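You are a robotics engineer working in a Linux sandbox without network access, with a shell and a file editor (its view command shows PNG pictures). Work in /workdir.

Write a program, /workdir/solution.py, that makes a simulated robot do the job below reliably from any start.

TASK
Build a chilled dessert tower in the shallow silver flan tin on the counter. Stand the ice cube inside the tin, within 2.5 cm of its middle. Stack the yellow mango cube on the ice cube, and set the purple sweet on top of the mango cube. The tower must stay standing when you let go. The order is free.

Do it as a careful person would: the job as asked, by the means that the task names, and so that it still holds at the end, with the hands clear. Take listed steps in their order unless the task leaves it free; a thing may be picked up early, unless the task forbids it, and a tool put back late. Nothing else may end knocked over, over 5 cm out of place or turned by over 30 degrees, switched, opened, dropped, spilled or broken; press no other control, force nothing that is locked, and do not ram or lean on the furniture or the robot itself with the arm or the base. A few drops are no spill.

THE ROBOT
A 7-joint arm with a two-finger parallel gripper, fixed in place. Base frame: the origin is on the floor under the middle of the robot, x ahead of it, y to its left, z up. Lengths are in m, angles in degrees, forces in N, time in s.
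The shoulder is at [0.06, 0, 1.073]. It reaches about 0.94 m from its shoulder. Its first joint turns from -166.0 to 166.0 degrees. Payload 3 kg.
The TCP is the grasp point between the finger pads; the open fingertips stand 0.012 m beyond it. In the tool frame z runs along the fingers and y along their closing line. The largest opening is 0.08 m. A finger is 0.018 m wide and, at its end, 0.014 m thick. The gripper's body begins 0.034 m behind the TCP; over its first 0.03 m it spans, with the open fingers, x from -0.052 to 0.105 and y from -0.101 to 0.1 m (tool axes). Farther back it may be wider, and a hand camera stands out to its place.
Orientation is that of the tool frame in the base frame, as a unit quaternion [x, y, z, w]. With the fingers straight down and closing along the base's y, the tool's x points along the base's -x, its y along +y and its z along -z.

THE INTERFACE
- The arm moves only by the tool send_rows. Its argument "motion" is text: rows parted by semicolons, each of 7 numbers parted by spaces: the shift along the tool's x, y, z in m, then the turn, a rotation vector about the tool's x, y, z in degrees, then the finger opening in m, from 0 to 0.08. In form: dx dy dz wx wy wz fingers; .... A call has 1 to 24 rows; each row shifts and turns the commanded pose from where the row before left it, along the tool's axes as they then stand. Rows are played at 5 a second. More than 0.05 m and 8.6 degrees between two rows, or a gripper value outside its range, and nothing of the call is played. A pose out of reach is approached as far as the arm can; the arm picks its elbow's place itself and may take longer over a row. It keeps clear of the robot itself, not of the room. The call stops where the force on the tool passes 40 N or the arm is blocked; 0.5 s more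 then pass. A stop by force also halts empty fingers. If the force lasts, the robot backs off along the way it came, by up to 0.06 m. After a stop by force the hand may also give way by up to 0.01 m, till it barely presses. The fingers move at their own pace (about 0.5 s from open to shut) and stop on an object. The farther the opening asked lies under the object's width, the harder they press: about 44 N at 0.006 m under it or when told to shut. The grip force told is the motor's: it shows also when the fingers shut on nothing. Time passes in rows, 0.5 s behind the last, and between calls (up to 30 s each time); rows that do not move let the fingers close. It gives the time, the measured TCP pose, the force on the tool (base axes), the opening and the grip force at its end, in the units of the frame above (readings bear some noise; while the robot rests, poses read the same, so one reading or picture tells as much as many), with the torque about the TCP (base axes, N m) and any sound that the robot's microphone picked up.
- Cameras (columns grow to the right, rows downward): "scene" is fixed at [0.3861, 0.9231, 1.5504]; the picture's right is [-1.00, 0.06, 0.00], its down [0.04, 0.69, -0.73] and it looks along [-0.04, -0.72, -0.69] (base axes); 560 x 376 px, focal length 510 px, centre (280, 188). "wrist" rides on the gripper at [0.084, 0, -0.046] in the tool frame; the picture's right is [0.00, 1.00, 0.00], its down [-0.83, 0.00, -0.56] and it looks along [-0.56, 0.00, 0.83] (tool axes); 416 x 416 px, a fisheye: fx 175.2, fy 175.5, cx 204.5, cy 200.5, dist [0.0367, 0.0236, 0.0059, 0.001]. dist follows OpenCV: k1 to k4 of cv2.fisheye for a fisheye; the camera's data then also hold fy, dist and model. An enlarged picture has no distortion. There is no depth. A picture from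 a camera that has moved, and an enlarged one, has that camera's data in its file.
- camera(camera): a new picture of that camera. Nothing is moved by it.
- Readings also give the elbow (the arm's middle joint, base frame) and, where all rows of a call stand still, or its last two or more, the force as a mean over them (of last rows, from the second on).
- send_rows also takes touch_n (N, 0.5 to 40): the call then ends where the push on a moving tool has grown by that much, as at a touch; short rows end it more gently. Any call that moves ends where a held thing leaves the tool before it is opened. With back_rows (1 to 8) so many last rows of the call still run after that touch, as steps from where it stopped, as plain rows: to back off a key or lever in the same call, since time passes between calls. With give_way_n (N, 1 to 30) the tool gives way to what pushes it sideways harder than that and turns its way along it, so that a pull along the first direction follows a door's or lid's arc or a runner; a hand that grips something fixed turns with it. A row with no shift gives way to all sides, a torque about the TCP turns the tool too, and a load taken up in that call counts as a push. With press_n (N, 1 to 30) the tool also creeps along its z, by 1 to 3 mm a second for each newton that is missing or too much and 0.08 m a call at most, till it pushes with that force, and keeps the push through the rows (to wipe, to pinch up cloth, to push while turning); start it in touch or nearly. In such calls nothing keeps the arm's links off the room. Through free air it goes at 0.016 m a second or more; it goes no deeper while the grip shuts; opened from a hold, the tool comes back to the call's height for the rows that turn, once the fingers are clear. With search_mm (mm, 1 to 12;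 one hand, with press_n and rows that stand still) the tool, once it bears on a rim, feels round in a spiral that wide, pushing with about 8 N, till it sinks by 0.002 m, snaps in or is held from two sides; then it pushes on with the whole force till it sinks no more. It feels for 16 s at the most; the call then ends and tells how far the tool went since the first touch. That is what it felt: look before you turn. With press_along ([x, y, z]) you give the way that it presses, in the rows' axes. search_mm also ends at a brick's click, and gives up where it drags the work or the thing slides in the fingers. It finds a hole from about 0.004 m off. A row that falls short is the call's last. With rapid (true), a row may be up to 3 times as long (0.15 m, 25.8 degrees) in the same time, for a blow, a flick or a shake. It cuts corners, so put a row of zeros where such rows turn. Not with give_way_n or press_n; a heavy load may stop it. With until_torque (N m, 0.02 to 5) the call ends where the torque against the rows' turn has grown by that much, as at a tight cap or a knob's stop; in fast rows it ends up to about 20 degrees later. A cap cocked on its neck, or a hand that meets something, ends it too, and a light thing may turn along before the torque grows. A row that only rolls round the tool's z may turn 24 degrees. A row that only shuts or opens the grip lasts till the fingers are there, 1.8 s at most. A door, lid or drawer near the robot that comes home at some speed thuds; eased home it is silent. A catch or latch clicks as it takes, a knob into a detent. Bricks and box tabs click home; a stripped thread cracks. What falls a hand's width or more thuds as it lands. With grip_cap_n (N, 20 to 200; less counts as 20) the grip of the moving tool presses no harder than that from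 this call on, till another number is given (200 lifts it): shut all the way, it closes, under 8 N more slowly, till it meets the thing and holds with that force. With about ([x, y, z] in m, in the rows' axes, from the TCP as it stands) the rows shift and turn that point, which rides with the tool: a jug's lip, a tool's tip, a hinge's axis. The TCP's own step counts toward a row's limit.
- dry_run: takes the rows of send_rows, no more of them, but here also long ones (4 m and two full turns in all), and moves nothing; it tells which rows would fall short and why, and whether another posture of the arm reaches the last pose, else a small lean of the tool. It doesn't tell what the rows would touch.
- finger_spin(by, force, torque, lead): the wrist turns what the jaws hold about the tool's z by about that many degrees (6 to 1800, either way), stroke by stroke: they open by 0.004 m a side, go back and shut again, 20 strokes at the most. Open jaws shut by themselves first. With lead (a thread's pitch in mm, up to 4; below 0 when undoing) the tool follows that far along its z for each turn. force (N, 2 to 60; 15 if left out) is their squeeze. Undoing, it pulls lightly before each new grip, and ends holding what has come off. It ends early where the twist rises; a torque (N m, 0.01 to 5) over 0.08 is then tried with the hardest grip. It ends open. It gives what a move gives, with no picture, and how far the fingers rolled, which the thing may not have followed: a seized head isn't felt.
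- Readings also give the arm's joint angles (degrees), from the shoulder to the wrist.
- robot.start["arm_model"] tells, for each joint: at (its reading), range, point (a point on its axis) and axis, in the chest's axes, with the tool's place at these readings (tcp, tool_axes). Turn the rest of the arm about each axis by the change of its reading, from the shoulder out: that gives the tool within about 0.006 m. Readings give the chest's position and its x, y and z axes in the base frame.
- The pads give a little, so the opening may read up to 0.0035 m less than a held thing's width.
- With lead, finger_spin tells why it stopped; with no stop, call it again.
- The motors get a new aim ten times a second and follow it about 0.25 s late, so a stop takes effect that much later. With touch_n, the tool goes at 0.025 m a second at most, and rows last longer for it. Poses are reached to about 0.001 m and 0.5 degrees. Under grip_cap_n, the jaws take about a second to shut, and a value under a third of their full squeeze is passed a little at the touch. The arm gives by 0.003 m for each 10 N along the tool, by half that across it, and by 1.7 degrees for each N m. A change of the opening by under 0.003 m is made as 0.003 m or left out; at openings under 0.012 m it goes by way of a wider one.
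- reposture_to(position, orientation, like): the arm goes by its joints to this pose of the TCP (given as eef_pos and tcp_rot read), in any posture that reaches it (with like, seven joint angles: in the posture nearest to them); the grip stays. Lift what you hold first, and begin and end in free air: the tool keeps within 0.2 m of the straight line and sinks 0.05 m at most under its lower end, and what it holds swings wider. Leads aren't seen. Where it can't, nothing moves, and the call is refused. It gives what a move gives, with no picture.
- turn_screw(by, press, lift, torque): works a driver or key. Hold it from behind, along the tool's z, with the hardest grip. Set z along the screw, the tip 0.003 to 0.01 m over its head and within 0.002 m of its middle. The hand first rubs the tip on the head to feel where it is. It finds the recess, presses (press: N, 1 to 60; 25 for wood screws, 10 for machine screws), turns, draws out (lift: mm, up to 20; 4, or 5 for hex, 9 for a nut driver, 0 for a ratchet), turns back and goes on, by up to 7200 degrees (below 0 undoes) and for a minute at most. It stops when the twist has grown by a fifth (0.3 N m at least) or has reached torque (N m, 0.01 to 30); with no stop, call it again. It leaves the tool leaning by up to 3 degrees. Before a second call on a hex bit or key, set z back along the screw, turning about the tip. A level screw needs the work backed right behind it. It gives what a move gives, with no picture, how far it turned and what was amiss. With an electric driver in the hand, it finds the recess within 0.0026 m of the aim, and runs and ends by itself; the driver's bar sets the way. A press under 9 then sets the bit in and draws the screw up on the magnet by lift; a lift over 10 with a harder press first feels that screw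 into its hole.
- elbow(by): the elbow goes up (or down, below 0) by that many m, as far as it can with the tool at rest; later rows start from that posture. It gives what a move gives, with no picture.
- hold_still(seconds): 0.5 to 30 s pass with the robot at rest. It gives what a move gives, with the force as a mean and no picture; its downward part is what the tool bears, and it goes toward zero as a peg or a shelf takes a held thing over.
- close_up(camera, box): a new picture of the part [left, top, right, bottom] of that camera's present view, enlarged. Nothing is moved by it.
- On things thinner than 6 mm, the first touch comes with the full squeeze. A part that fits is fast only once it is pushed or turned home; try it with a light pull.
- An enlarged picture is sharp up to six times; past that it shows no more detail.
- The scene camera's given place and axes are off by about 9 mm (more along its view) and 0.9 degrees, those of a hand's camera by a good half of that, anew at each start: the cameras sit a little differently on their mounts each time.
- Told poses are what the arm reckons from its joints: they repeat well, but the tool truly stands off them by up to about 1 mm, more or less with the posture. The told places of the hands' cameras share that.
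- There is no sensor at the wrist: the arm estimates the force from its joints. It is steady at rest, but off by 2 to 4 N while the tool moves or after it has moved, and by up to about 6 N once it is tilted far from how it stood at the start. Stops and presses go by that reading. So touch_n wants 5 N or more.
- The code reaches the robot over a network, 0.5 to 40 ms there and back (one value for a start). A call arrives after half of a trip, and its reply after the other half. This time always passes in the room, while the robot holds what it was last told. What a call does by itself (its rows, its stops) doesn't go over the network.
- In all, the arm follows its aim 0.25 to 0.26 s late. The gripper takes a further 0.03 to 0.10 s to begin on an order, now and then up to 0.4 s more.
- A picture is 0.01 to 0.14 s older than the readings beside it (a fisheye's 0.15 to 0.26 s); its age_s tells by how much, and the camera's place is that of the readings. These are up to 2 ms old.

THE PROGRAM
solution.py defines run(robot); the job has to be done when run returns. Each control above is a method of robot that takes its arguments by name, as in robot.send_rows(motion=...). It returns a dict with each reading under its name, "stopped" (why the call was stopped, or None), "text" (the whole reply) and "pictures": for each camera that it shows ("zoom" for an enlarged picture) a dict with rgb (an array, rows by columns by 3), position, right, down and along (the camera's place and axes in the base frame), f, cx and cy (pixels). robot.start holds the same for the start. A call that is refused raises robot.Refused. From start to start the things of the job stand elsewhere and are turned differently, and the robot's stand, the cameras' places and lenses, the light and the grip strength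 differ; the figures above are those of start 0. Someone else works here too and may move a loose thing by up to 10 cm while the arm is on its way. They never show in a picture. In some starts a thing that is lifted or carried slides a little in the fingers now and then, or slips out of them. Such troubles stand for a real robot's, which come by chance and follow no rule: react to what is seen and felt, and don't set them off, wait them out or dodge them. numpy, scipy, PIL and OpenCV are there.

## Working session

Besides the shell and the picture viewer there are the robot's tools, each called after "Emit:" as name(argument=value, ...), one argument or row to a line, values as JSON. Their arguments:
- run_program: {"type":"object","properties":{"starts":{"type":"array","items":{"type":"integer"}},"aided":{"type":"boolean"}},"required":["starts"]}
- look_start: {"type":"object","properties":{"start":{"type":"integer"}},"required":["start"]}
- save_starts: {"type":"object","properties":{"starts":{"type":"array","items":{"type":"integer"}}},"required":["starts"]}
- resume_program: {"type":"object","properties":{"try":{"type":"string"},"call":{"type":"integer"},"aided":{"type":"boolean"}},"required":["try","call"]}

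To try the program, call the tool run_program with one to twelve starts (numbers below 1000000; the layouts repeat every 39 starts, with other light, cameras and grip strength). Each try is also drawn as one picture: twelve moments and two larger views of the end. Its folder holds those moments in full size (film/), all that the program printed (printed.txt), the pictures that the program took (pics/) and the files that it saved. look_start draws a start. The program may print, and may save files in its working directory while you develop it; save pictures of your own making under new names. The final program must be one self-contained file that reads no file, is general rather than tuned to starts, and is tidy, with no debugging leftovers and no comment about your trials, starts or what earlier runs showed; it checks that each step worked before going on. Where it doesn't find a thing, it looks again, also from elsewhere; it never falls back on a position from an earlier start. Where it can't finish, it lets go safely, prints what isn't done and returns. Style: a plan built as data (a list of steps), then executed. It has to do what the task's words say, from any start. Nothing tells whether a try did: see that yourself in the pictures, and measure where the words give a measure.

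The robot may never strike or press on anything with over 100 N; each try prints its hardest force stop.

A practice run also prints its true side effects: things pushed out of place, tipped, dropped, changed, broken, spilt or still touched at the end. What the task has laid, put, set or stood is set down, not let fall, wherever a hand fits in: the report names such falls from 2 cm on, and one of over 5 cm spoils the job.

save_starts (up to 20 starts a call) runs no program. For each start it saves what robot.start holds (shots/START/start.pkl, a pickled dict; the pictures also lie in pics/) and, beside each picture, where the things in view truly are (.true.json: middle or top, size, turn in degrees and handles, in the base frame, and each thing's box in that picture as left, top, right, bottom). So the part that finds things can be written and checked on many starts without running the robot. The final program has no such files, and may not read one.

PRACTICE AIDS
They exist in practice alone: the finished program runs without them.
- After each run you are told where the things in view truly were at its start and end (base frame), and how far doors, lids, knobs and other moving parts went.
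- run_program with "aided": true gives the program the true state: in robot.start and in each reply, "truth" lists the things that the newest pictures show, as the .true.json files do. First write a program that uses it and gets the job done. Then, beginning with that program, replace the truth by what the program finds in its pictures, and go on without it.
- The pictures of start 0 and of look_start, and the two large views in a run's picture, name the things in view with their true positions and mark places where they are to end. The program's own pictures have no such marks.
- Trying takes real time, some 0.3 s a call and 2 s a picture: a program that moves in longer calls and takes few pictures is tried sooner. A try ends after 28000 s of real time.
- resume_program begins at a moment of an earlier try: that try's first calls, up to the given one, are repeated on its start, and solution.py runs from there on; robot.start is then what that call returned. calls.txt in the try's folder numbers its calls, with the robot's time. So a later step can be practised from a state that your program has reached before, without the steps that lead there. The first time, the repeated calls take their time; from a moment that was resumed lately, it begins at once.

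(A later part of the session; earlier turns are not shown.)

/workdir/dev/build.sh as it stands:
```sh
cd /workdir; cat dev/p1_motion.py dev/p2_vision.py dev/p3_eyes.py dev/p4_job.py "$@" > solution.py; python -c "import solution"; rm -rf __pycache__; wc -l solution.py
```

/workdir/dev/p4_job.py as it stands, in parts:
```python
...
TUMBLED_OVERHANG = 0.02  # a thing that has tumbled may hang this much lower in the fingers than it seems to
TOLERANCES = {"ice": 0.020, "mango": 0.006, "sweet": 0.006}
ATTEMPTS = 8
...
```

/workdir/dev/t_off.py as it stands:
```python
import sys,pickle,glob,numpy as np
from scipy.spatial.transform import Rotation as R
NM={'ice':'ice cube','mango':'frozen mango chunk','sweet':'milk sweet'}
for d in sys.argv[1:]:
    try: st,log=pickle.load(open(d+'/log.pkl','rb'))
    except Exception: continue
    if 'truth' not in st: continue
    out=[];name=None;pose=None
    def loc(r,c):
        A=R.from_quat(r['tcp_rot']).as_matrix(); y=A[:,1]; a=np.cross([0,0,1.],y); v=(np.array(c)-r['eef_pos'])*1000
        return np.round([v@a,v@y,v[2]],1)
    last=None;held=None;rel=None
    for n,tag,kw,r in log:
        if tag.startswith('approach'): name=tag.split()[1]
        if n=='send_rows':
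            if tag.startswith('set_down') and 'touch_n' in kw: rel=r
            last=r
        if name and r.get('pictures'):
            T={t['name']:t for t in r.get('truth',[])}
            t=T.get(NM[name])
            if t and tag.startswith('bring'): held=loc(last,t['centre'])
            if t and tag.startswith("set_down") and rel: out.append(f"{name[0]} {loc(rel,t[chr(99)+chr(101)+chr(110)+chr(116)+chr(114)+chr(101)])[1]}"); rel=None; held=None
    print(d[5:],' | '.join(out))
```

```bash
cd /workdir; python dev/t_off.py runs/0[0-2]* | grep "[0-9] [ims] " | cut -c1-90 | sed 's/_start/ /' | paste - - - | cut -c1-220
```

```text
008 13 i 0.0 | m -0.5 | s 0.1	008 37 i 0.5 | m 0.8 | s 0.4	009 0 i 0.1 | m 0.2 | s -0.1
009 11 i -0.4 | m 0.4 | s 0.3	009 15 i -0.5 | m 0.4 | s -1.2	009 23 i 0.0 | m 0.4 | s -0.0
009 24 i 0.1 | m 0.4 | s -0.1	009 36 i -0.3 | m -0.2 | s 0.3	009 37 i 0.3 | m 0.2 | s 0.2
020 10 i 4.3 | m 0.3	020 12 i 0.7	020 13 i -0.1 | m 0.3 | s -0.3
020 2 i 0.1 | m -0.3 | m -0.2 | s 0.1	020 20 i -0.5 | m -0.6 | s 0.3	020 28 i 2.9 | m -0.3 | s 0.1
020 3 i -2.9 | m -0.6 | s 0.1	020 4 m -0.4 | s 0.2	020 5 i -0.1 | m 0.0
020 6 m 0.3	020 8 i 0.7 | m 0.5	022 10 m -0.5 | s 0.9 | s 0.2
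022 12 i 0.6 | m -0.6 | s 0.4	022 13 i 2.9 | m -0.3 | s 11.0	022 20 i -0.2 | m -0.2 | s 0.5
022 28 i -0.2 | m 0.3 | i 0.5 | m 0.3 | s 0.7 | s 0.4	022 3 i -1.4 | m -0.5 | m 0.5 | s -0.0	022 31 i 2.7
022 5 i -0.8 | m -0.2	022 6 m -0.0	022 8 i -0.8 | m 0.5 | s 1.5
023 13 i 3.4 | m -0.2 | s 11.5	023 2 i -0.6 | m -0.1 | s 8.0 | i 0.0 | m 0.1 | s -0.1	023 20 i -0.6 | m -0.6 | s -0.4
023 28 i 0.2 | m 2.8 | i 0.3 | m 0.9 | s -0.2 | s 0.4	023 31 i -3.0	023 6 m -0.2
023 7 i -3.1 | m 0.1 | s -9.8	026 13 i 2.1 | m -0.7 | s 11.2 | i -0.9 | m -1.1 | s 0.3	026 20 i -0.1 | m 0.0 | s -2.4 | s -0.2
026 31 i -2.7 | i -1.3 | i 0.4 | m -0.5 | s 0.0	026 4 i -0.3 | m 0.2 | s -0.6	026 6 m 0.1 | i -3.4 | m -0.1 | s -0.1
026 7 i -0.4 | m -0.3 | s -2.5 | i 0.1 | m 0.1 | s -0.0	027 1 i 0.5 | m -0.0	027 11 i 0.3 | m -0.5 | s -0.0
027 14 i 0.4 | m -0.2 | s 0.6	027 15 i -0.3 | m -0.3 | s 1.5	027 16 i -0.4 | m -0.2 | i 0.0 | m 0.4
027 17 i -0.6 | m 1.1	027 18 i 1.2 | m 0.1 | s -0.0	027 22 i 0.7 | m 0.3 | s 0.6 | i -2.9 | m 0.7
027 24 i 0.1 | m 0.6 | s 4.4	027 36 i -0.0 | m -0.4 | s -0.7	027 37 i 0.3 | m -0.4 | s 0.6
027 9 i -0.4 | m 0.2 | s 0.1	028 16 i 0.2 | m 0.5 | i 0.1 | m -0.4 | s -0.1	028 17 i 0.8 | m -0.3 | i -0.3 | m 0.1 | s 0.4
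028 22 i 1.0 | m 0.9 | s -6.4 | i -2.7 | m 0.8 | s -1.1	028 24 i -0.1 | m 0.2 | s -0.4	
```

```bash
cd /workdir; sed -i 's/TOLERANCES = {"ice": 0.020, "mango": 0.006, "sweet": 0.006}/TOLERANCES = {"ice": 0.020, "mango": 0.006, "sweet": 0.008}/' dev/p4_job.py; sh dev/build.sh; diff solution.py dev/final_v1.py; cp solution.py dev/final_v2.py; md5sum solution.py
```

```text
1257 solution.py
903c903
< TOLERANCES = {"ice": 0.020, "mango": 0.006, "sweet": 0.008}
---
> TOLERANCES = {"ice": 0.020, "mango": 0.006, "sweet": 0.006}
3a15429729708d27745155ba47d85355  solution.py
```

Emit:
run_program(
  starts=[1048,1049,1050,20011,31337,48213,77777,123456,250001,404040,654321,999998],
)

```text
start 1048: the program ran to its end; ended at 113 s after 93 calls; force stops 0; side effects: none; picture: runs/033_start1048/film.png
truly, at the start (base frame, m): ice cube middle [0.537, 0.216, 0.913], turned -124.0 degrees; llanera top [0.432, 0.411, 0.904], turned -89.0 degrees; frozen mango chunk middle [0.682, 0.377, 0.91], turned -24.0 degrees; milk sweet middle [0.518, 0.153, 0.906], turned 39.0 degrees; flan mould middle [0.432, 0.411, 0.918], turned -89.0 degrees
truly, at the end (base frame, m): ice cube middle [0.435, 0.412, 0.917], turned -87.0 degrees; llanera top [0.432, 0.411, 0.904], turned -89.0 degrees; frozen mango chunk middle [0.435, 0.414, 0.94], turned 3.0 degrees; milk sweet middle [0.436, 0.414, 0.956], turned 3.0 degrees; flan mould middle [0.432, 0.411, 0.918], turned -89.0 degrees; calamansi middle [0.731, 0.448, 0.913], turned -135.0 degrees
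truly, parts that move: middle hob right knob turns from 0 (shut) to 160 (open) degrees: 0 at the start, 0 to 0 on the way, 0 at the end
Done: the tower stands in the tin.

start 1049: the program ran to its end; ended at 132 s after 100 calls; force stops 0; side effects: none; picture: runs/033_start1049/film.png
truly, at the start (base frame, m): ice cube middle [0.391, 0.429, 0.913], turned -35.0 degrees; llanera top [0.472, 0.281, 0.904], turned -18.0 degrees; frozen mango chunk middle [0.545, 0.187, 0.91], turned 67.0 degrees; milk sweet middle [0.566, 0.054, 0.906], turned -68.0 degrees; flan mould middle [0.472, 0.281, 0.918], turned -18.0 degrees
truly, at the end (base frame, m): ice cube middle [0.473, 0.282, 0.917], turned 71.0 degrees; llanera top [0.473, 0.282, 0.904], turned -18.0 degrees; frozen mango chunk middle [0.473, 0.282, 0.94], turned 71.0 degrees; milk sweet middle [0.473, 0.282, 0.956], turned -109.0 degrees; flan mould middle [0.473, 0.282, 0.918], turned -18.0 degrees; calamansi middle [0.604, 0.321, 0.913], turned -135.0 degrees
truly, parts that move: middle hob right knob turns from 0 (shut) to 160 (open) degrees: 0 at the start, 0 to 0 on the way, 0 at the end; far hob left knob turns from 0 (shut) to 160 (open) degrees: 0 at the start, 0 to 0 on the way, 0 at the end
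Done: the tower stands in the tin.

start 1050: the program ran to its end; ended at 117 s after 98 calls; force stops 0; side effects: none; picture: runs/033_start1050/film.png
truly, at the start (base frame, m): ice cube middle [0.45, 0.518, 0.913], turned -137.0 degrees; llanera top [0.572, 0.361, 0.904], turned -148.0 degrees; frozen mango chunk middle [0.53, 0.491, 0.91], turned -171.0 degrees; milk sweet middle [0.542, 0.25, 0.906], turned -20.0 degrees; flan mould middle [0.572, 0.361, 0.918], turned -148.0 degrees
truly, at the end (base frame, m): ice cube middle [0.574, 0.361, 0.917], turned -149.0 degrees; llanera top [0.572, 0.361, 0.904], turned -148.0 degrees; frozen mango chunk middle [0.574, 0.362, 0.94], turned -149.0 degrees; milk sweet middle [0.576, 0.362, 0.956], turned -59.0 degrees; flan mould middle [0.572, 0.361, 0.918], turned -148.0 degrees; calamansi middle [0.58, 0.636, 0.913], turned -135.0 degrees
truly, parts that move: middle hob right knob turns from 0 (shut) to 160 (open) degrees: 0 at the start, 0 to 0 on the way, 0 at the end
Done: the tower stands in the tin.

start 20011: the program ran to its end; ended at 131 s after 99 calls; force stops 0; side effects: none; picture: runs/033_start20011/film.png
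truly, at the start (base frame, m): ice cube middle [0.01, 0.813, 0.913], turned 162.0 degrees; llanera top [0.157, 0.659, 0.904], turned -180.0 degrees; frozen mango chunk middle [0.161, 0.568, 0.91], turned -137.0 degrees; milk sweet middle [0.044, 0.553, 0.906], turned -6.0 degrees
truly, at the end (base frame, m): ice cube middle [0.155, 0.661, 0.917], turned 180.0 degrees; llanera top [0.157, 0.659, 0.904], turned -179.0 degrees; frozen mango chunk middle [0.156, 0.66, 0.94], turned -90.0 degrees; milk sweet middle [0.156, 0.659, 0.956], turned 1.0 degrees; flan mould middle [0.157, 0.659, 0.918], turned -179.0 degrees; calamansi middle [0.11, 0.86, 0.913], turned -90.0 degrees
Done: the tower stands in the tin.

start 31337: the program ran to its end; ended at 136 s after 105 calls; force stops 0; side effects: none; picture: runs/033_start31337/film.png
truly, at the start (base frame, m): ice cube middle [0.479, 0.513, 0.913], turned -6.0 degrees; llanera top [0.61, 0.37, 0.904], turned -71.0 degrees; frozen mango chunk middle [0.799, 0.351, 0.91], turned -24.0 degrees; milk sweet middle [0.698, 0.279, 0.906], turned 21.0 degrees; middle hob right knob middle [0.225, 0.793, 0.917], turned to 0.0 degrees (shut 0.0, open 160.0)
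truly, at the end (base frame, m): ice cube middle [0.61, 0.372, 0.917], turned 20.0 degrees; llanera top [0.61, 0.37, 0.904], turned -71.0 degrees; frozen mango chunk middle [0.61, 0.373, 0.94], turned 19.0 degrees; milk sweet middle [0.61, 0.373, 0.956], turned 19.0 degrees; flan mould middle [0.61, 0.37, 0.918], turned -71.0 degrees; calamansi middle [0.664, 0.552, 0.913], turned -135.0 degrees
truly, parts that move: middle hob right knob turns from 0 (shut) to 160 (open) degrees: 0 at the start, 0 to 0 on the way, 0 at the end; far hob left knob turns from 0 (shut) to 160 (open) degrees: 0 at the start, 0 to 0 on the way, 0 at the end
Done: the tower stands in the tin.

start 48213: the program ran to its end; ended at 122 s after 98 calls; force stops 0; side effects: none; picture: runs/033_start48213/film.png
truly, at the start (base frame, m): ice cube middle [0.386, 0.368, 0.913], turned -28.0 degrees; llanera top [0.518, 0.375, 0.904], turned 128.0 degrees; frozen mango chunk middle [0.651, 0.364, 0.91], turned 152.0 degrees; milk sweet middle [0.365, 0.491, 0.906], turned -149.0 degrees; flan mould middle [0.518, 0.375, 0.918], turned 128.0 degrees
truly, at the end (base frame, m): ice cube middle [0.52, 0.378, 0.917], turned 39.0 degrees; llanera top [0.518, 0.376, 0.904], turned 128.0 degrees; frozen mango chunk middle [0.52, 0.38, 0.94], turned -141.0 degrees; milk sweet middle [0.519, 0.38, 0.956], turned -141.0 degrees; flan mould middle [0.518, 0.376, 0.918], turned 128.0 degrees; calamansi middle [0.6, 0.546, 0.913], turned -135.0 degrees
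truly, parts that move: middle hob right knob turns from 0 (shut) to 160 (open) degrees: 0 at the start, 0 to 0 on the way, 0 at the end
Done: the tower stands in the tin.

start 77777: the program ran to its end; ended at 135 s after 115 calls; force stops 0; side effects: none; picture: runs/033_start77777/film.png
truly, at the start (base frame, m): ice cube middle [0.218, 0.659, 0.913], turned -24.0 degrees; llanera top [0.019, 0.657, 0.904], turned 0.0 degrees; frozen mango chunk middle [0.119, 0.656, 0.91], turned 38.0 degrees; milk sweet middle [0.06, 0.519, 0.906], turned -65.0 degrees
truly, at the end (base frame, m): ice cube middle [0.017, 0.657, 0.917], turned 90.0 degrees; llanera top [0.019, 0.657, 0.904], turned 0.0 degrees; frozen mango chunk middle [0.017, 0.657, 0.94], turned 0.0 degrees; milk sweet middle [0.015, 0.657, 0.956], turned -89.0 degrees; flan mould middle [0.019, 0.657, 0.918], turned 0.0 degrees; calamansi middle [0.168, 0.81, 0.913], turned -90.0 degrees
truly, parts that move: far hob left knob turns from 0 (shut) to 160 (open) degrees: 0 at the start, 0 to 0 on the way, 0 at the end; middle hob right knob turns from 0 (shut) to 160 (open) degrees: 0 at the start, 0 to 0 on the way, 0 at the end
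Done: the tower stands in the tin.

start 123456: the program ran to its end; ended at 111 s after 92 calls; force stops 0; side effects: none; picture: runs/033_start123456/film.png
truly, at the start (base frame, m): ice cube middle [0.12, 0.635, 0.913], turned 23.0 degrees; llanera top [0.122, 0.783, 0.904], turned 88.0 degrees; frozen mango chunk middle [0.223, 0.541, 0.91], turned 169.0 degrees; milk sweet middle [0.224, 0.651, 0.906], turned 18.0 degrees; calamansi middle [0.15, 0.687, 0.913], turned -90.0 degrees; flan mould middle [0.122, 0.783, 0.918], turned 88.0 degrees
truly, at the end (base frame, m): ice cube middle [0.123, 0.784, 0.917], turned 0.0 degrees; llanera top [0.122, 0.783, 0.904], turned 88.0 degrees; frozen mango chunk middle [0.123, 0.784, 0.94], turned -179.0 degrees; milk sweet middle [0.123, 0.784, 0.956], turned 1.0 degrees; flan mould middle [0.122, 0.783, 0.918], turned 88.0 degrees; calamansi middle [0.15, 0.687, 0.913], turned -90.0 degrees
Done: the tower stands in the tin.

start 250001: the program ran to its end; ended at 113 s after 95 calls; force stops 0; side effects: none; picture: runs/033_start250001/film.png
truly, at the start (base frame, m): ice cube middle [0.218, 0.659, 0.913], turned -24.0 degrees; llanera top [0.019, 0.657, 0.904], turned 0.0 degrees; frozen mango chunk middle [0.119, 0.656, 0.91], turned 38.0 degrees; milk sweet middle [0.06, 0.519, 0.906], turned -65.0 degrees
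truly, at the end (base frame, m): ice cube middle [0.021, 0.656, 0.917], turned -90.0 degrees; llanera top [0.019, 0.657, 0.904], turned 0.0 degrees; frozen mango chunk middle [0.021, 0.657, 0.94], turned 90.0 degrees; milk sweet middle [0.022, 0.657, 0.956], turned -91.0 degrees; flan mould middle [0.019, 0.657, 0.918], turned 0.0 degrees; calamansi middle [0.168, 0.81, 0.913], turned -90.0 degrees
truly, parts that move: middle hob right knob turns from 0 (shut) to 160 (open) degrees: 0 at the start, 0 to 0 on the way, 0 at the end
Done: the tower stands in the tin.

start 404040: the program ran to its end; ended at 113 s after 97 calls; force stops 0; side effects: none; picture: runs/033_start404040/film.png
truly, at the start (base frame, m): ice cube middle [0.344, 0.419, 0.913], turned -112.0 degrees; llanera top [0.506, 0.498, 0.904], turned -137.0 degrees; frozen mango chunk middle [0.442, 0.332, 0.91], turned -26.0 degrees; milk sweet middle [0.589, 0.378, 0.906], turned -10.0 degrees
truly, at the end (base frame, m): ice cube middle [0.505, 0.498, 0.917], turned -134.0 degrees; llanera top [0.506, 0.498, 0.904], turned -137.0 degrees; frozen mango chunk middle [0.505, 0.498, 0.94], turned -45.0 degrees; milk sweet middle [0.506, 0.496, 0.956], turned -44.0 degrees; flan mould middle [0.506, 0.498, 0.918], turned -137.0 degrees; calamansi middle [0.53, 0.615, 0.913], turned -135.0 degrees
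Done: the tower stands in the tin.

start 654321: the program ran to its end; ended at 119 s after 98 calls; force stops 0; side effects: none; picture: runs/033_start654321/film.png
truly, at the start (base frame, m): ice cube middle [0.329, 0.468, 0.913], turned -84.0 degrees; llanera top [0.505, 0.547, 0.904], turned -10.0 degrees; frozen mango chunk middle [0.518, 0.322, 0.91], turned 89.0 degrees; milk sweet middle [0.469, 0.196, 0.906], turned 14.0 degrees; flan mould middle [0.505, 0.547, 0.918], turned -10.0 degrees; calamansi middle [0.617, 0.405, 0.913], turned -135.0 degrees
truly, at the end (base frame, m): ice cube middle [0.506, 0.547, 0.917], turned -100.0 degrees; llanera top [0.506, 0.547, 0.904], turned -10.0 degrees; frozen mango chunk middle [0.508, 0.546, 0.94], turned 80.0 degrees; milk sweet middle [0.508, 0.548, 0.956], turned -10.0 degrees; flan mould middle [0.506, 0.547, 0.918], turned -10.0 degrees; calamansi middle [0.617, 0.405, 0.913], turned -135.0 degrees
truly, parts that move: middle hob right knob turns from 0 (shut) to 160 (open) degrees: 0 at the start, 0 to 0 on the way, 0 at the end
Done: the tower stands in the tin.

start 999998: the program ran to its end; ended at 123 s after 97 calls; force stops 0; side effects: none; picture: runs/033_start999998/film.png
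truly, at the start (base frame, m): ice cube middle [0.128, 0.82, 0.913], turned -18.0 degrees; llanera top [0.128, 0.527, 0.904], turned 3.0 degrees; frozen mango chunk middle [0.142, 0.732, 0.91], turned 47.0 degrees; milk sweet middle [0.098, 0.777, 0.906], turned -7.0 degrees; flan mould middle [0.128, 0.527, 0.918], turned 3.0 degrees
truly, at the end (base frame, m): ice cube middle [0.127, 0.529, 0.917], turned 2.0 degrees; llanera top [0.128, 0.527, 0.904], turned 3.0 degrees; frozen mango chunk middle [0.126, 0.528, 0.94], turned 2.0 degrees; milk sweet middle [0.126, 0.528, 0.956], turned 2.0 degrees; flan mould middle [0.128, 0.527, 0.918], turned 3.0 degrees; calamansi middle [0.216, 0.86, 0.913], turned -90.0 degrees
Done: the tower stands in the tin.
```

Emit:
run_program(
  starts=[195037,195024,195012,195008,195028,195005,195036,195020,195026,195023,195030,390037],
)

```text
start 195037: the program ran to its end; ended at 127 s after 99 calls; force stops 0; side effects: none; picture: runs/034_start195037/film.png
truly, at the start (base frame, m): ice cube middle [0.019, 0.806, 0.913], turned 148.0 degrees; llanera top [-0.017, 0.899, 0.904], turned 5.0 degrees; frozen mango chunk middle [0.152, 0.719, 0.91], turned -164.0 degrees; milk sweet middle [0.111, 0.648, 0.906], turned 12.0 degrees; middle hob right knob middle [-0.502, 0.62, 0.917], turned to 0.0 degrees (shut 0.0, open 160.0)
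truly, at the end (base frame, m): ice cube middle [-0.017, 0.899, 0.917], turned 177.0 degrees; frozen mango chunk middle [-0.017, 0.899, 0.94], turned 88.0 degrees; milk sweet middle [-0.016, 0.899, 0.956], turned 89.0 degrees; flan mould middle [-0.017, 0.899, 0.918], turned 5.0 degrees; calamansi middle [0.1, 0.844, 0.913], turned -90.0 degrees
truly, parts that move: middle hob right knob turns from 0 (shut) to 160 (open) degrees: 0 at the start, 0 to 0 on the way, 0 at the end
Done: the tower stands in the tin.

start 195024: the program ran to its end; ended at 122 s after 98 calls; force stops 0; side effects: none; picture: runs/034_start195024/film.png
truly, at the start (base frame, m): ice cube middle [0.43, 0.532, 0.913], turned -88.0 degrees; llanera top [0.569, 0.665, 0.904], turned -52.0 degrees; frozen mango chunk middle [0.758, 0.499, 0.91], turned -14.0 degrees; milk sweet middle [0.467, 0.344, 0.906], turned 125.0 degrees
truly, at the end (base frame, m): ice cube middle [0.572, 0.667, 0.917], turned 37.0 degrees; llanera top [0.569, 0.666, 0.904], turned -52.0 degrees; frozen mango chunk middle [0.572, 0.668, 0.94], turned 38.0 degrees; milk sweet middle [0.573, 0.669, 0.956], turned -132.0 degrees; flan mould middle [0.569, 0.666, 0.918], turned -52.0 degrees; calamansi middle [0.781, 0.569, 0.913], turned -135.0 degrees; middle hob right knob middle [0.19, 0.828, 0.917], turned to 0.0 degrees (shut 0.0, open 160.0)
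truly, parts that move: middle hob right knob turns from 0 (shut) to 160 (open) degrees: 0 at the start, 0 to 0 on the way, 0 at the end
Done: the tower stands in the tin.

start 195012: the program ran to its end; ended at 133 s after 103 calls; force stops 0; side effects: none; picture: runs/034_start195012/film.png
truly, at the start (base frame, m): ice cube middle [0.633, 0.489, 0.913], turned -102.0 degrees; llanera top [0.593, 0.634, 0.904], turned -148.0 degrees; frozen mango chunk middle [0.774, 0.414, 0.91], turned -151.0 degrees; milk sweet middle [0.445, 0.262, 0.906], turned 43.0 degrees
truly, at the end (base frame, m): ice cube middle [0.59, 0.631, 0.917], turned 22.0 degrees; llanera top [0.593, 0.634, 0.904], turned -148.0 degrees; frozen mango chunk middle [0.591, 0.631, 0.94], turned -158.0 degrees; milk sweet middle [0.593, 0.63, 0.956], turned 22.0 degrees; flan mould middle [0.593, 0.634, 0.918], turned -148.0 degrees; calamansi middle [0.699, 0.557, 0.913], turned -135.0 degrees
Done: the tower stands in the tin.

start 195008: the program ran to its end; ended at 121 s after 98 calls; force stops 0; side effects: none; picture: runs/034_start195008/film.png
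truly, at the start (base frame, m): ice cube middle [0.058, 0.559, 0.913], turned -12.0 degrees; llanera top [0.089, 0.848, 0.904], turned -13.0 degrees; frozen mango chunk middle [0.23, 0.77, 0.91], turned 59.0 degrees; milk sweet middle [0.013, 0.683, 0.906], turned 108.0 degrees
truly, at the end (base frame, m): ice cube middle [0.089, 0.847, 0.917], turned 77.0 degrees; llanera top [0.089, 0.848, 0.904], turned -13.0 degrees; frozen mango chunk middle [0.09, 0.848, 0.94], turned 78.0 degrees; milk sweet middle [0.089, 0.847, 0.956], turned -102.0 degrees; flan mould middle [0.089, 0.848, 0.918], turned -13.0 degrees; calamansi middle [0.1, 0.93, 0.913], turned -90.0 degrees
Done: the tower stands in the tin.

start 195028: the program ran to its end; ended at 137 s after 113 calls; force stops 0; side effects: none; picture: runs/034_start195028/film.png
truly, at the start (base frame, m): ice cube middle [0.373, 0.443, 0.913], turned 171.0 degrees; llanera top [0.709, 0.494, 0.904], turned 100.0 degrees; frozen mango chunk middle [0.651, 0.61, 0.91], turned -180.0 degrees; milk sweet middle [0.44, 0.485, 0.906], turned -126.0 degrees; middle hob right knob middle [0.154, 0.793, 0.917], turned to 0.0 degrees (shut 0.0, open 160.0)
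truly, at the end (base frame, m): ice cube middle [0.708, 0.493, 0.917], turned -170.0 degrees; llanera top [0.709, 0.494, 0.904], turned 100.0 degrees; frozen mango chunk middle [0.709, 0.493, 0.94], turned -170.0 degrees; milk sweet middle [0.711, 0.492, 0.956], turned -170.0 degrees; flan mould middle [0.709, 0.494, 0.918], turned 100.0 degrees; calamansi middle [0.607, 0.539, 0.913], turned -135.0 degrees
truly, parts that move: middle hob right knob turns from 0 (shut) to 160 (open) degrees: 0 at the start, 0 to 0 on the way, 0 at the end; middle hob left knob turns from 0 (shut) to 160 (open) degrees: 0 at the start, 0 to 0 on the way, 0 at the end
Done: the tower stands in the tin.

start 195005: the program ran to its end; ended at 115 s after 93 calls; force stops 0; side effects: none; picture: runs/034_start195005/film.png
truly, at the start (base frame, m): ice cube middle [0.431, 0.548, 0.913], turned -3.0 degrees; llanera top [0.569, 0.648, 0.904], turned -17.0 degrees; frozen mango chunk middle [0.519, 0.328, 0.91], turned -75.0 degrees; milk sweet middle [0.722, 0.441, 0.906], turned 49.0 degrees
truly, at the end (base frame, m): ice cube middle [0.569, 0.65, 0.917], turned 62.0 degrees; llanera top [0.569, 0.649, 0.904], turned -17.0 degrees; frozen mango chunk middle [0.569, 0.651, 0.94], turned -28.0 degrees; milk sweet middle [0.569, 0.652, 0.956], turned 62.0 degrees; flan mould middle [0.569, 0.649, 0.918], turned -17.0 degrees; calamansi middle [0.662, 0.554, 0.913], turned -135.0 degrees; middle hob right knob middle [0.19, 0.828, 0.917], turned to 0.0 degrees (shut 0.0, open 160.0)
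truly, parts that move: middle hob right knob turns from 0 (shut) to 160 (open) degrees: 0 at the start, 0 to 0 on the way, 0 at the end
Done: the tower stands in the tin.

start 195036: the program ran to its end; ended at 108 s after 92 calls; force stops 0; side effects: none; picture: runs/034_start195036/film.png
truly, at the start (base frame, m): ice cube middle [0.45, 0.518, 0.913], turned -137.0 degrees; llanera top [0.572, 0.361, 0.904], turned -148.0 degrees; frozen mango chunk middle [0.53, 0.491, 0.91], turned -171.0 degrees; milk sweet middle [0.542, 0.25, 0.906], turned -20.0 degrees; middle hob right knob middle [0.19, 0.828, 0.917], turned to 0.0 degrees (shut 0.0, open 160.0)
truly, at the end (base frame, m): ice cube middle [0.573, 0.36, 0.917], turned -148.0 degrees; llanera top [0.572, 0.361, 0.904], turned -148.0 degrees; frozen mango chunk middle [0.574, 0.36, 0.94], turned -148.0 degrees; milk sweet middle [0.574, 0.36, 0.956], turned -57.0 degrees; flan mould middle [0.572, 0.361, 0.918], turned -148.0 degrees; calamansi middle [0.58, 0.636, 0.913], turned -135.0 degrees
truly, parts that move: middle hob right knob turns from 0 (shut) to 160 (open) degrees: 0 at the start, 0 to 0 on the way, 0 at the end
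Done: the tower stands in the tin.

start 195020: the program ran to its end; ended at 116 s after 96 calls; force stops 0; side effects: none; picture: runs/034_start195020/film.png
truly, at the start (base frame, m): ice cube middle [0.479, 0.513, 0.913], turned -6.0 degrees; llanera top [0.61, 0.37, 0.904], turned -71.0 degrees; frozen mango chunk middle [0.799, 0.351, 0.91], turned -24.0 degrees; milk sweet middle [0.698, 0.279, 0.906], turned 21.0 degrees; flan mould middle [0.61, 0.37, 0.918], turned -71.0 degrees; calamansi middle [0.664, 0.552, 0.913], turned -135.0 degrees
truly, at the end (base frame, m): ice cube middle [0.607, 0.373, 0.917], turned -71.0 degrees; llanera top [0.61, 0.37, 0.904], turned -71.0 degrees; frozen mango chunk middle [0.607, 0.374, 0.94], turned 20.0 degrees; milk sweet middle [0.608, 0.373, 0.956], turned 20.0 degrees; flan mould middle [0.61, 0.37, 0.918], turned -71.0 degrees; calamansi middle [0.664, 0.552, 0.913], turned -135.0 degrees
truly, parts that move: middle hob right knob turns from 0 (shut) to 160 (open) degrees: 0 at the start, 0 to 0 on the way, 0 at the end; far hob left knob turns from 0 (shut) to 160 (open) degrees: 0 at the start, 0 to 0 on the way, 0 at the end
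Done: the tower stands in the tin.

start 195026: the program ran to its end; ended at 121 s after 101 calls; force stops 0; side effects: none; picture: runs/034_start195026/film.png
truly, at the start (base frame, m): ice cube middle [0.605, 0.405, 0.913], turned 17.0 degrees; llanera top [0.472, 0.52, 0.904], turned -59.0 degrees; frozen mango chunk middle [0.706, 0.404, 0.91], turned -144.0 degrees; milk sweet middle [0.467, 0.278, 0.906], turned -144.0 degrees; flan mould middle [0.472, 0.52, 0.918], turned -59.0 degrees; calamansi middle [0.672, 0.53, 0.913], turned -135.0 degrees
truly, at the end (base frame, m): ice cube middle [0.471, 0.52, 0.917], turned -59.0 degrees; llanera top [0.472, 0.52, 0.904], turned -59.0 degrees; frozen mango chunk middle [0.472, 0.52, 0.94], turned -149.0 degrees; milk sweet middle [0.471, 0.521, 0.956], turned -149.0 degrees; flan mould middle [0.472, 0.52, 0.918], turned -59.0 degrees; calamansi middle [0.672, 0.53, 0.913], turned -135.0 degrees
Done: the tower stands in the tin.

start 195023: the program ran to its end; ended at 119 s after 98 calls; force stops 0; side effects: none; picture: runs/034_start195023/film.png
truly, at the start (base frame, m): ice cube middle [0.303, 0.51, 0.913], turned 17.0 degrees; llanera top [0.349, 0.341, 0.904], turned -95.0 degrees; frozen mango chunk middle [0.559, 0.184, 0.91], turned -6.0 degrees; milk sweet middle [0.445, 0.399, 0.906], turned 157.0 degrees; flan mould middle [0.349, 0.341, 0.918], turned -95.0 degrees
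truly, at the end (base frame, m): ice cube middle [0.35, 0.341, 0.917], turned 85.0 degrees; llanera top [0.349, 0.341, 0.904], turned -95.0 degrees; frozen mango chunk middle [0.35, 0.344, 0.94], turned -5.0 degrees; milk sweet middle [0.349, 0.343, 0.956], turned 175.0 degrees; flan mould middle [0.349, 0.341, 0.918], turned -95.0 degrees; calamansi middle [0.687, 0.545, 0.913], turned -135.0 degrees
truly, parts that move: middle hob right knob turns from 0 (shut) to 160 (open) degrees: 0 at the start, 0 to 0 on the way, 0 at the end; far hob left knob turns from 0 (shut) to 160 (open) degrees: 0 at the start, 0 to 0 on the way, 0 at the end
Done: the tower stands in the tin.

start 195030: the program ran to its end; ended at 118 s after 100 calls; force stops 0; side effects: none; picture: runs/034_start195030/film.png
truly, at the start (base frame, m): ice cube middle [0.355, 0.45, 0.913], turned -13.0 degrees; llanera top [0.408, 0.216, 0.904], turned -101.0 degrees; frozen mango chunk middle [0.489, 0.368, 0.91], turned -27.0 degrees; milk sweet middle [0.67, 0.312, 0.906], turned 138.0 degrees; flan mould middle [0.408, 0.216, 0.918], turned -101.0 degrees
truly, at the end (base frame, m): ice cube middle [0.409, 0.217, 0.917], turned -10.0 degrees; llanera top [0.408, 0.216, 0.904], turned -101.0 degrees; frozen mango chunk middle [0.41, 0.217, 0.94], turned -10.0 degrees; milk sweet middle [0.411, 0.217, 0.956], turned 170.0 degrees; flan mould middle [0.408, 0.216, 0.918], turned -101.0 degrees; calamansi middle [0.612, 0.4, 0.913], turned -135.0 degrees
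truly, parts that move: middle hob right knob turns from 0 (shut) to 160 (open) degrees: 0 at the start, 0 to 0 on the way, 0 at the end
Done: the tower stands in the tin.

start 390037: the program ran to its end; ended at 123 s after 96 calls; force stops 0; side effects: none; picture: runs/034_start390037/film.png
truly, at the start (base frame, m): ice cube middle [0.019, 0.806, 0.913], turned 148.0 degrees; llanera top [-0.017, 0.899, 0.904], turned 5.0 degrees; frozen mango chunk middle [0.152, 0.719, 0.91], turned -164.0 degrees; milk sweet middle [0.111, 0.648, 0.906], turned 12.0 degrees
truly, at the end (base frame, m): ice cube middle [-0.016, 0.898, 0.917], turned 175.0 degrees; llanera top [-0.017, 0.899, 0.904], turned 5.0 degrees; frozen mango chunk middle [-0.016, 0.898, 0.94], turned 85.0 degrees; milk sweet middle [-0.014, 0.896, 0.956], turned 84.0 degrees; flan mould middle [-0.017, 0.899, 0.918], turned 5.0 degrees; calamansi middle [0.1, 0.844, 0.913], turned -90.0 degrees
Done: the tower stands in the tin.
```

View /workdir/runs/034_start390037/film.png

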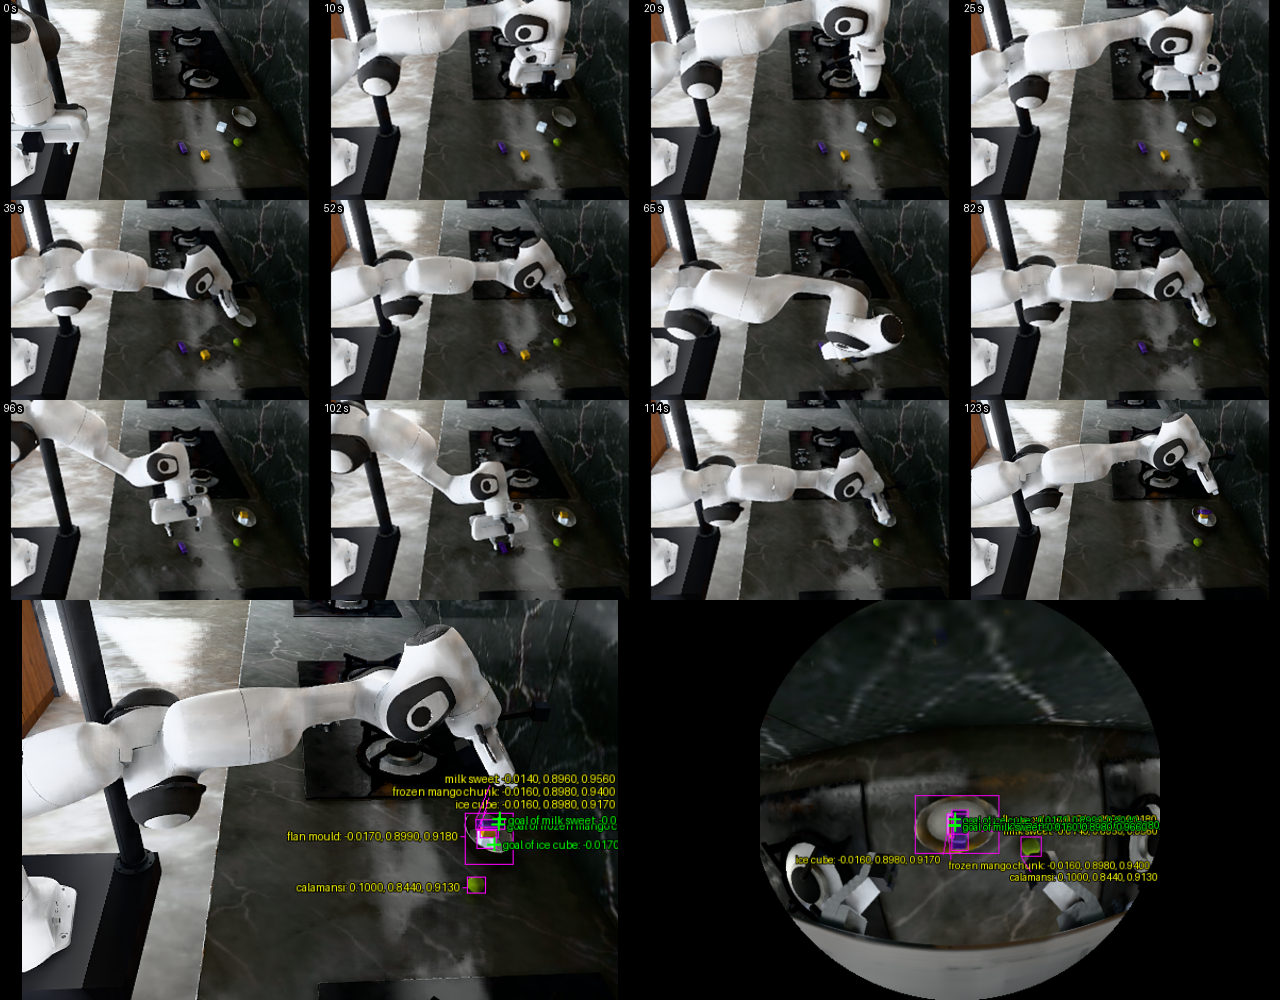

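```bash
cd /workdir; md5sum solution.py dev/final_v2.py runs/034_start390037/solution.py; grep -n -i -E "open\(|pickle|truth|debug|inject|_dbg" solution.py; cat runs/03[34]_start*/printed.txt | sort | uniq -c
```

```text
3a15429729708d27745155ba47d85355  solution.py
3a15429729708d27745155ba47d85355  dev/final_v2.py
3a15429729708d27745155ba47d85355  runs/034_start390037/solution.py
     24 Done: the tower stands in the tin.
```

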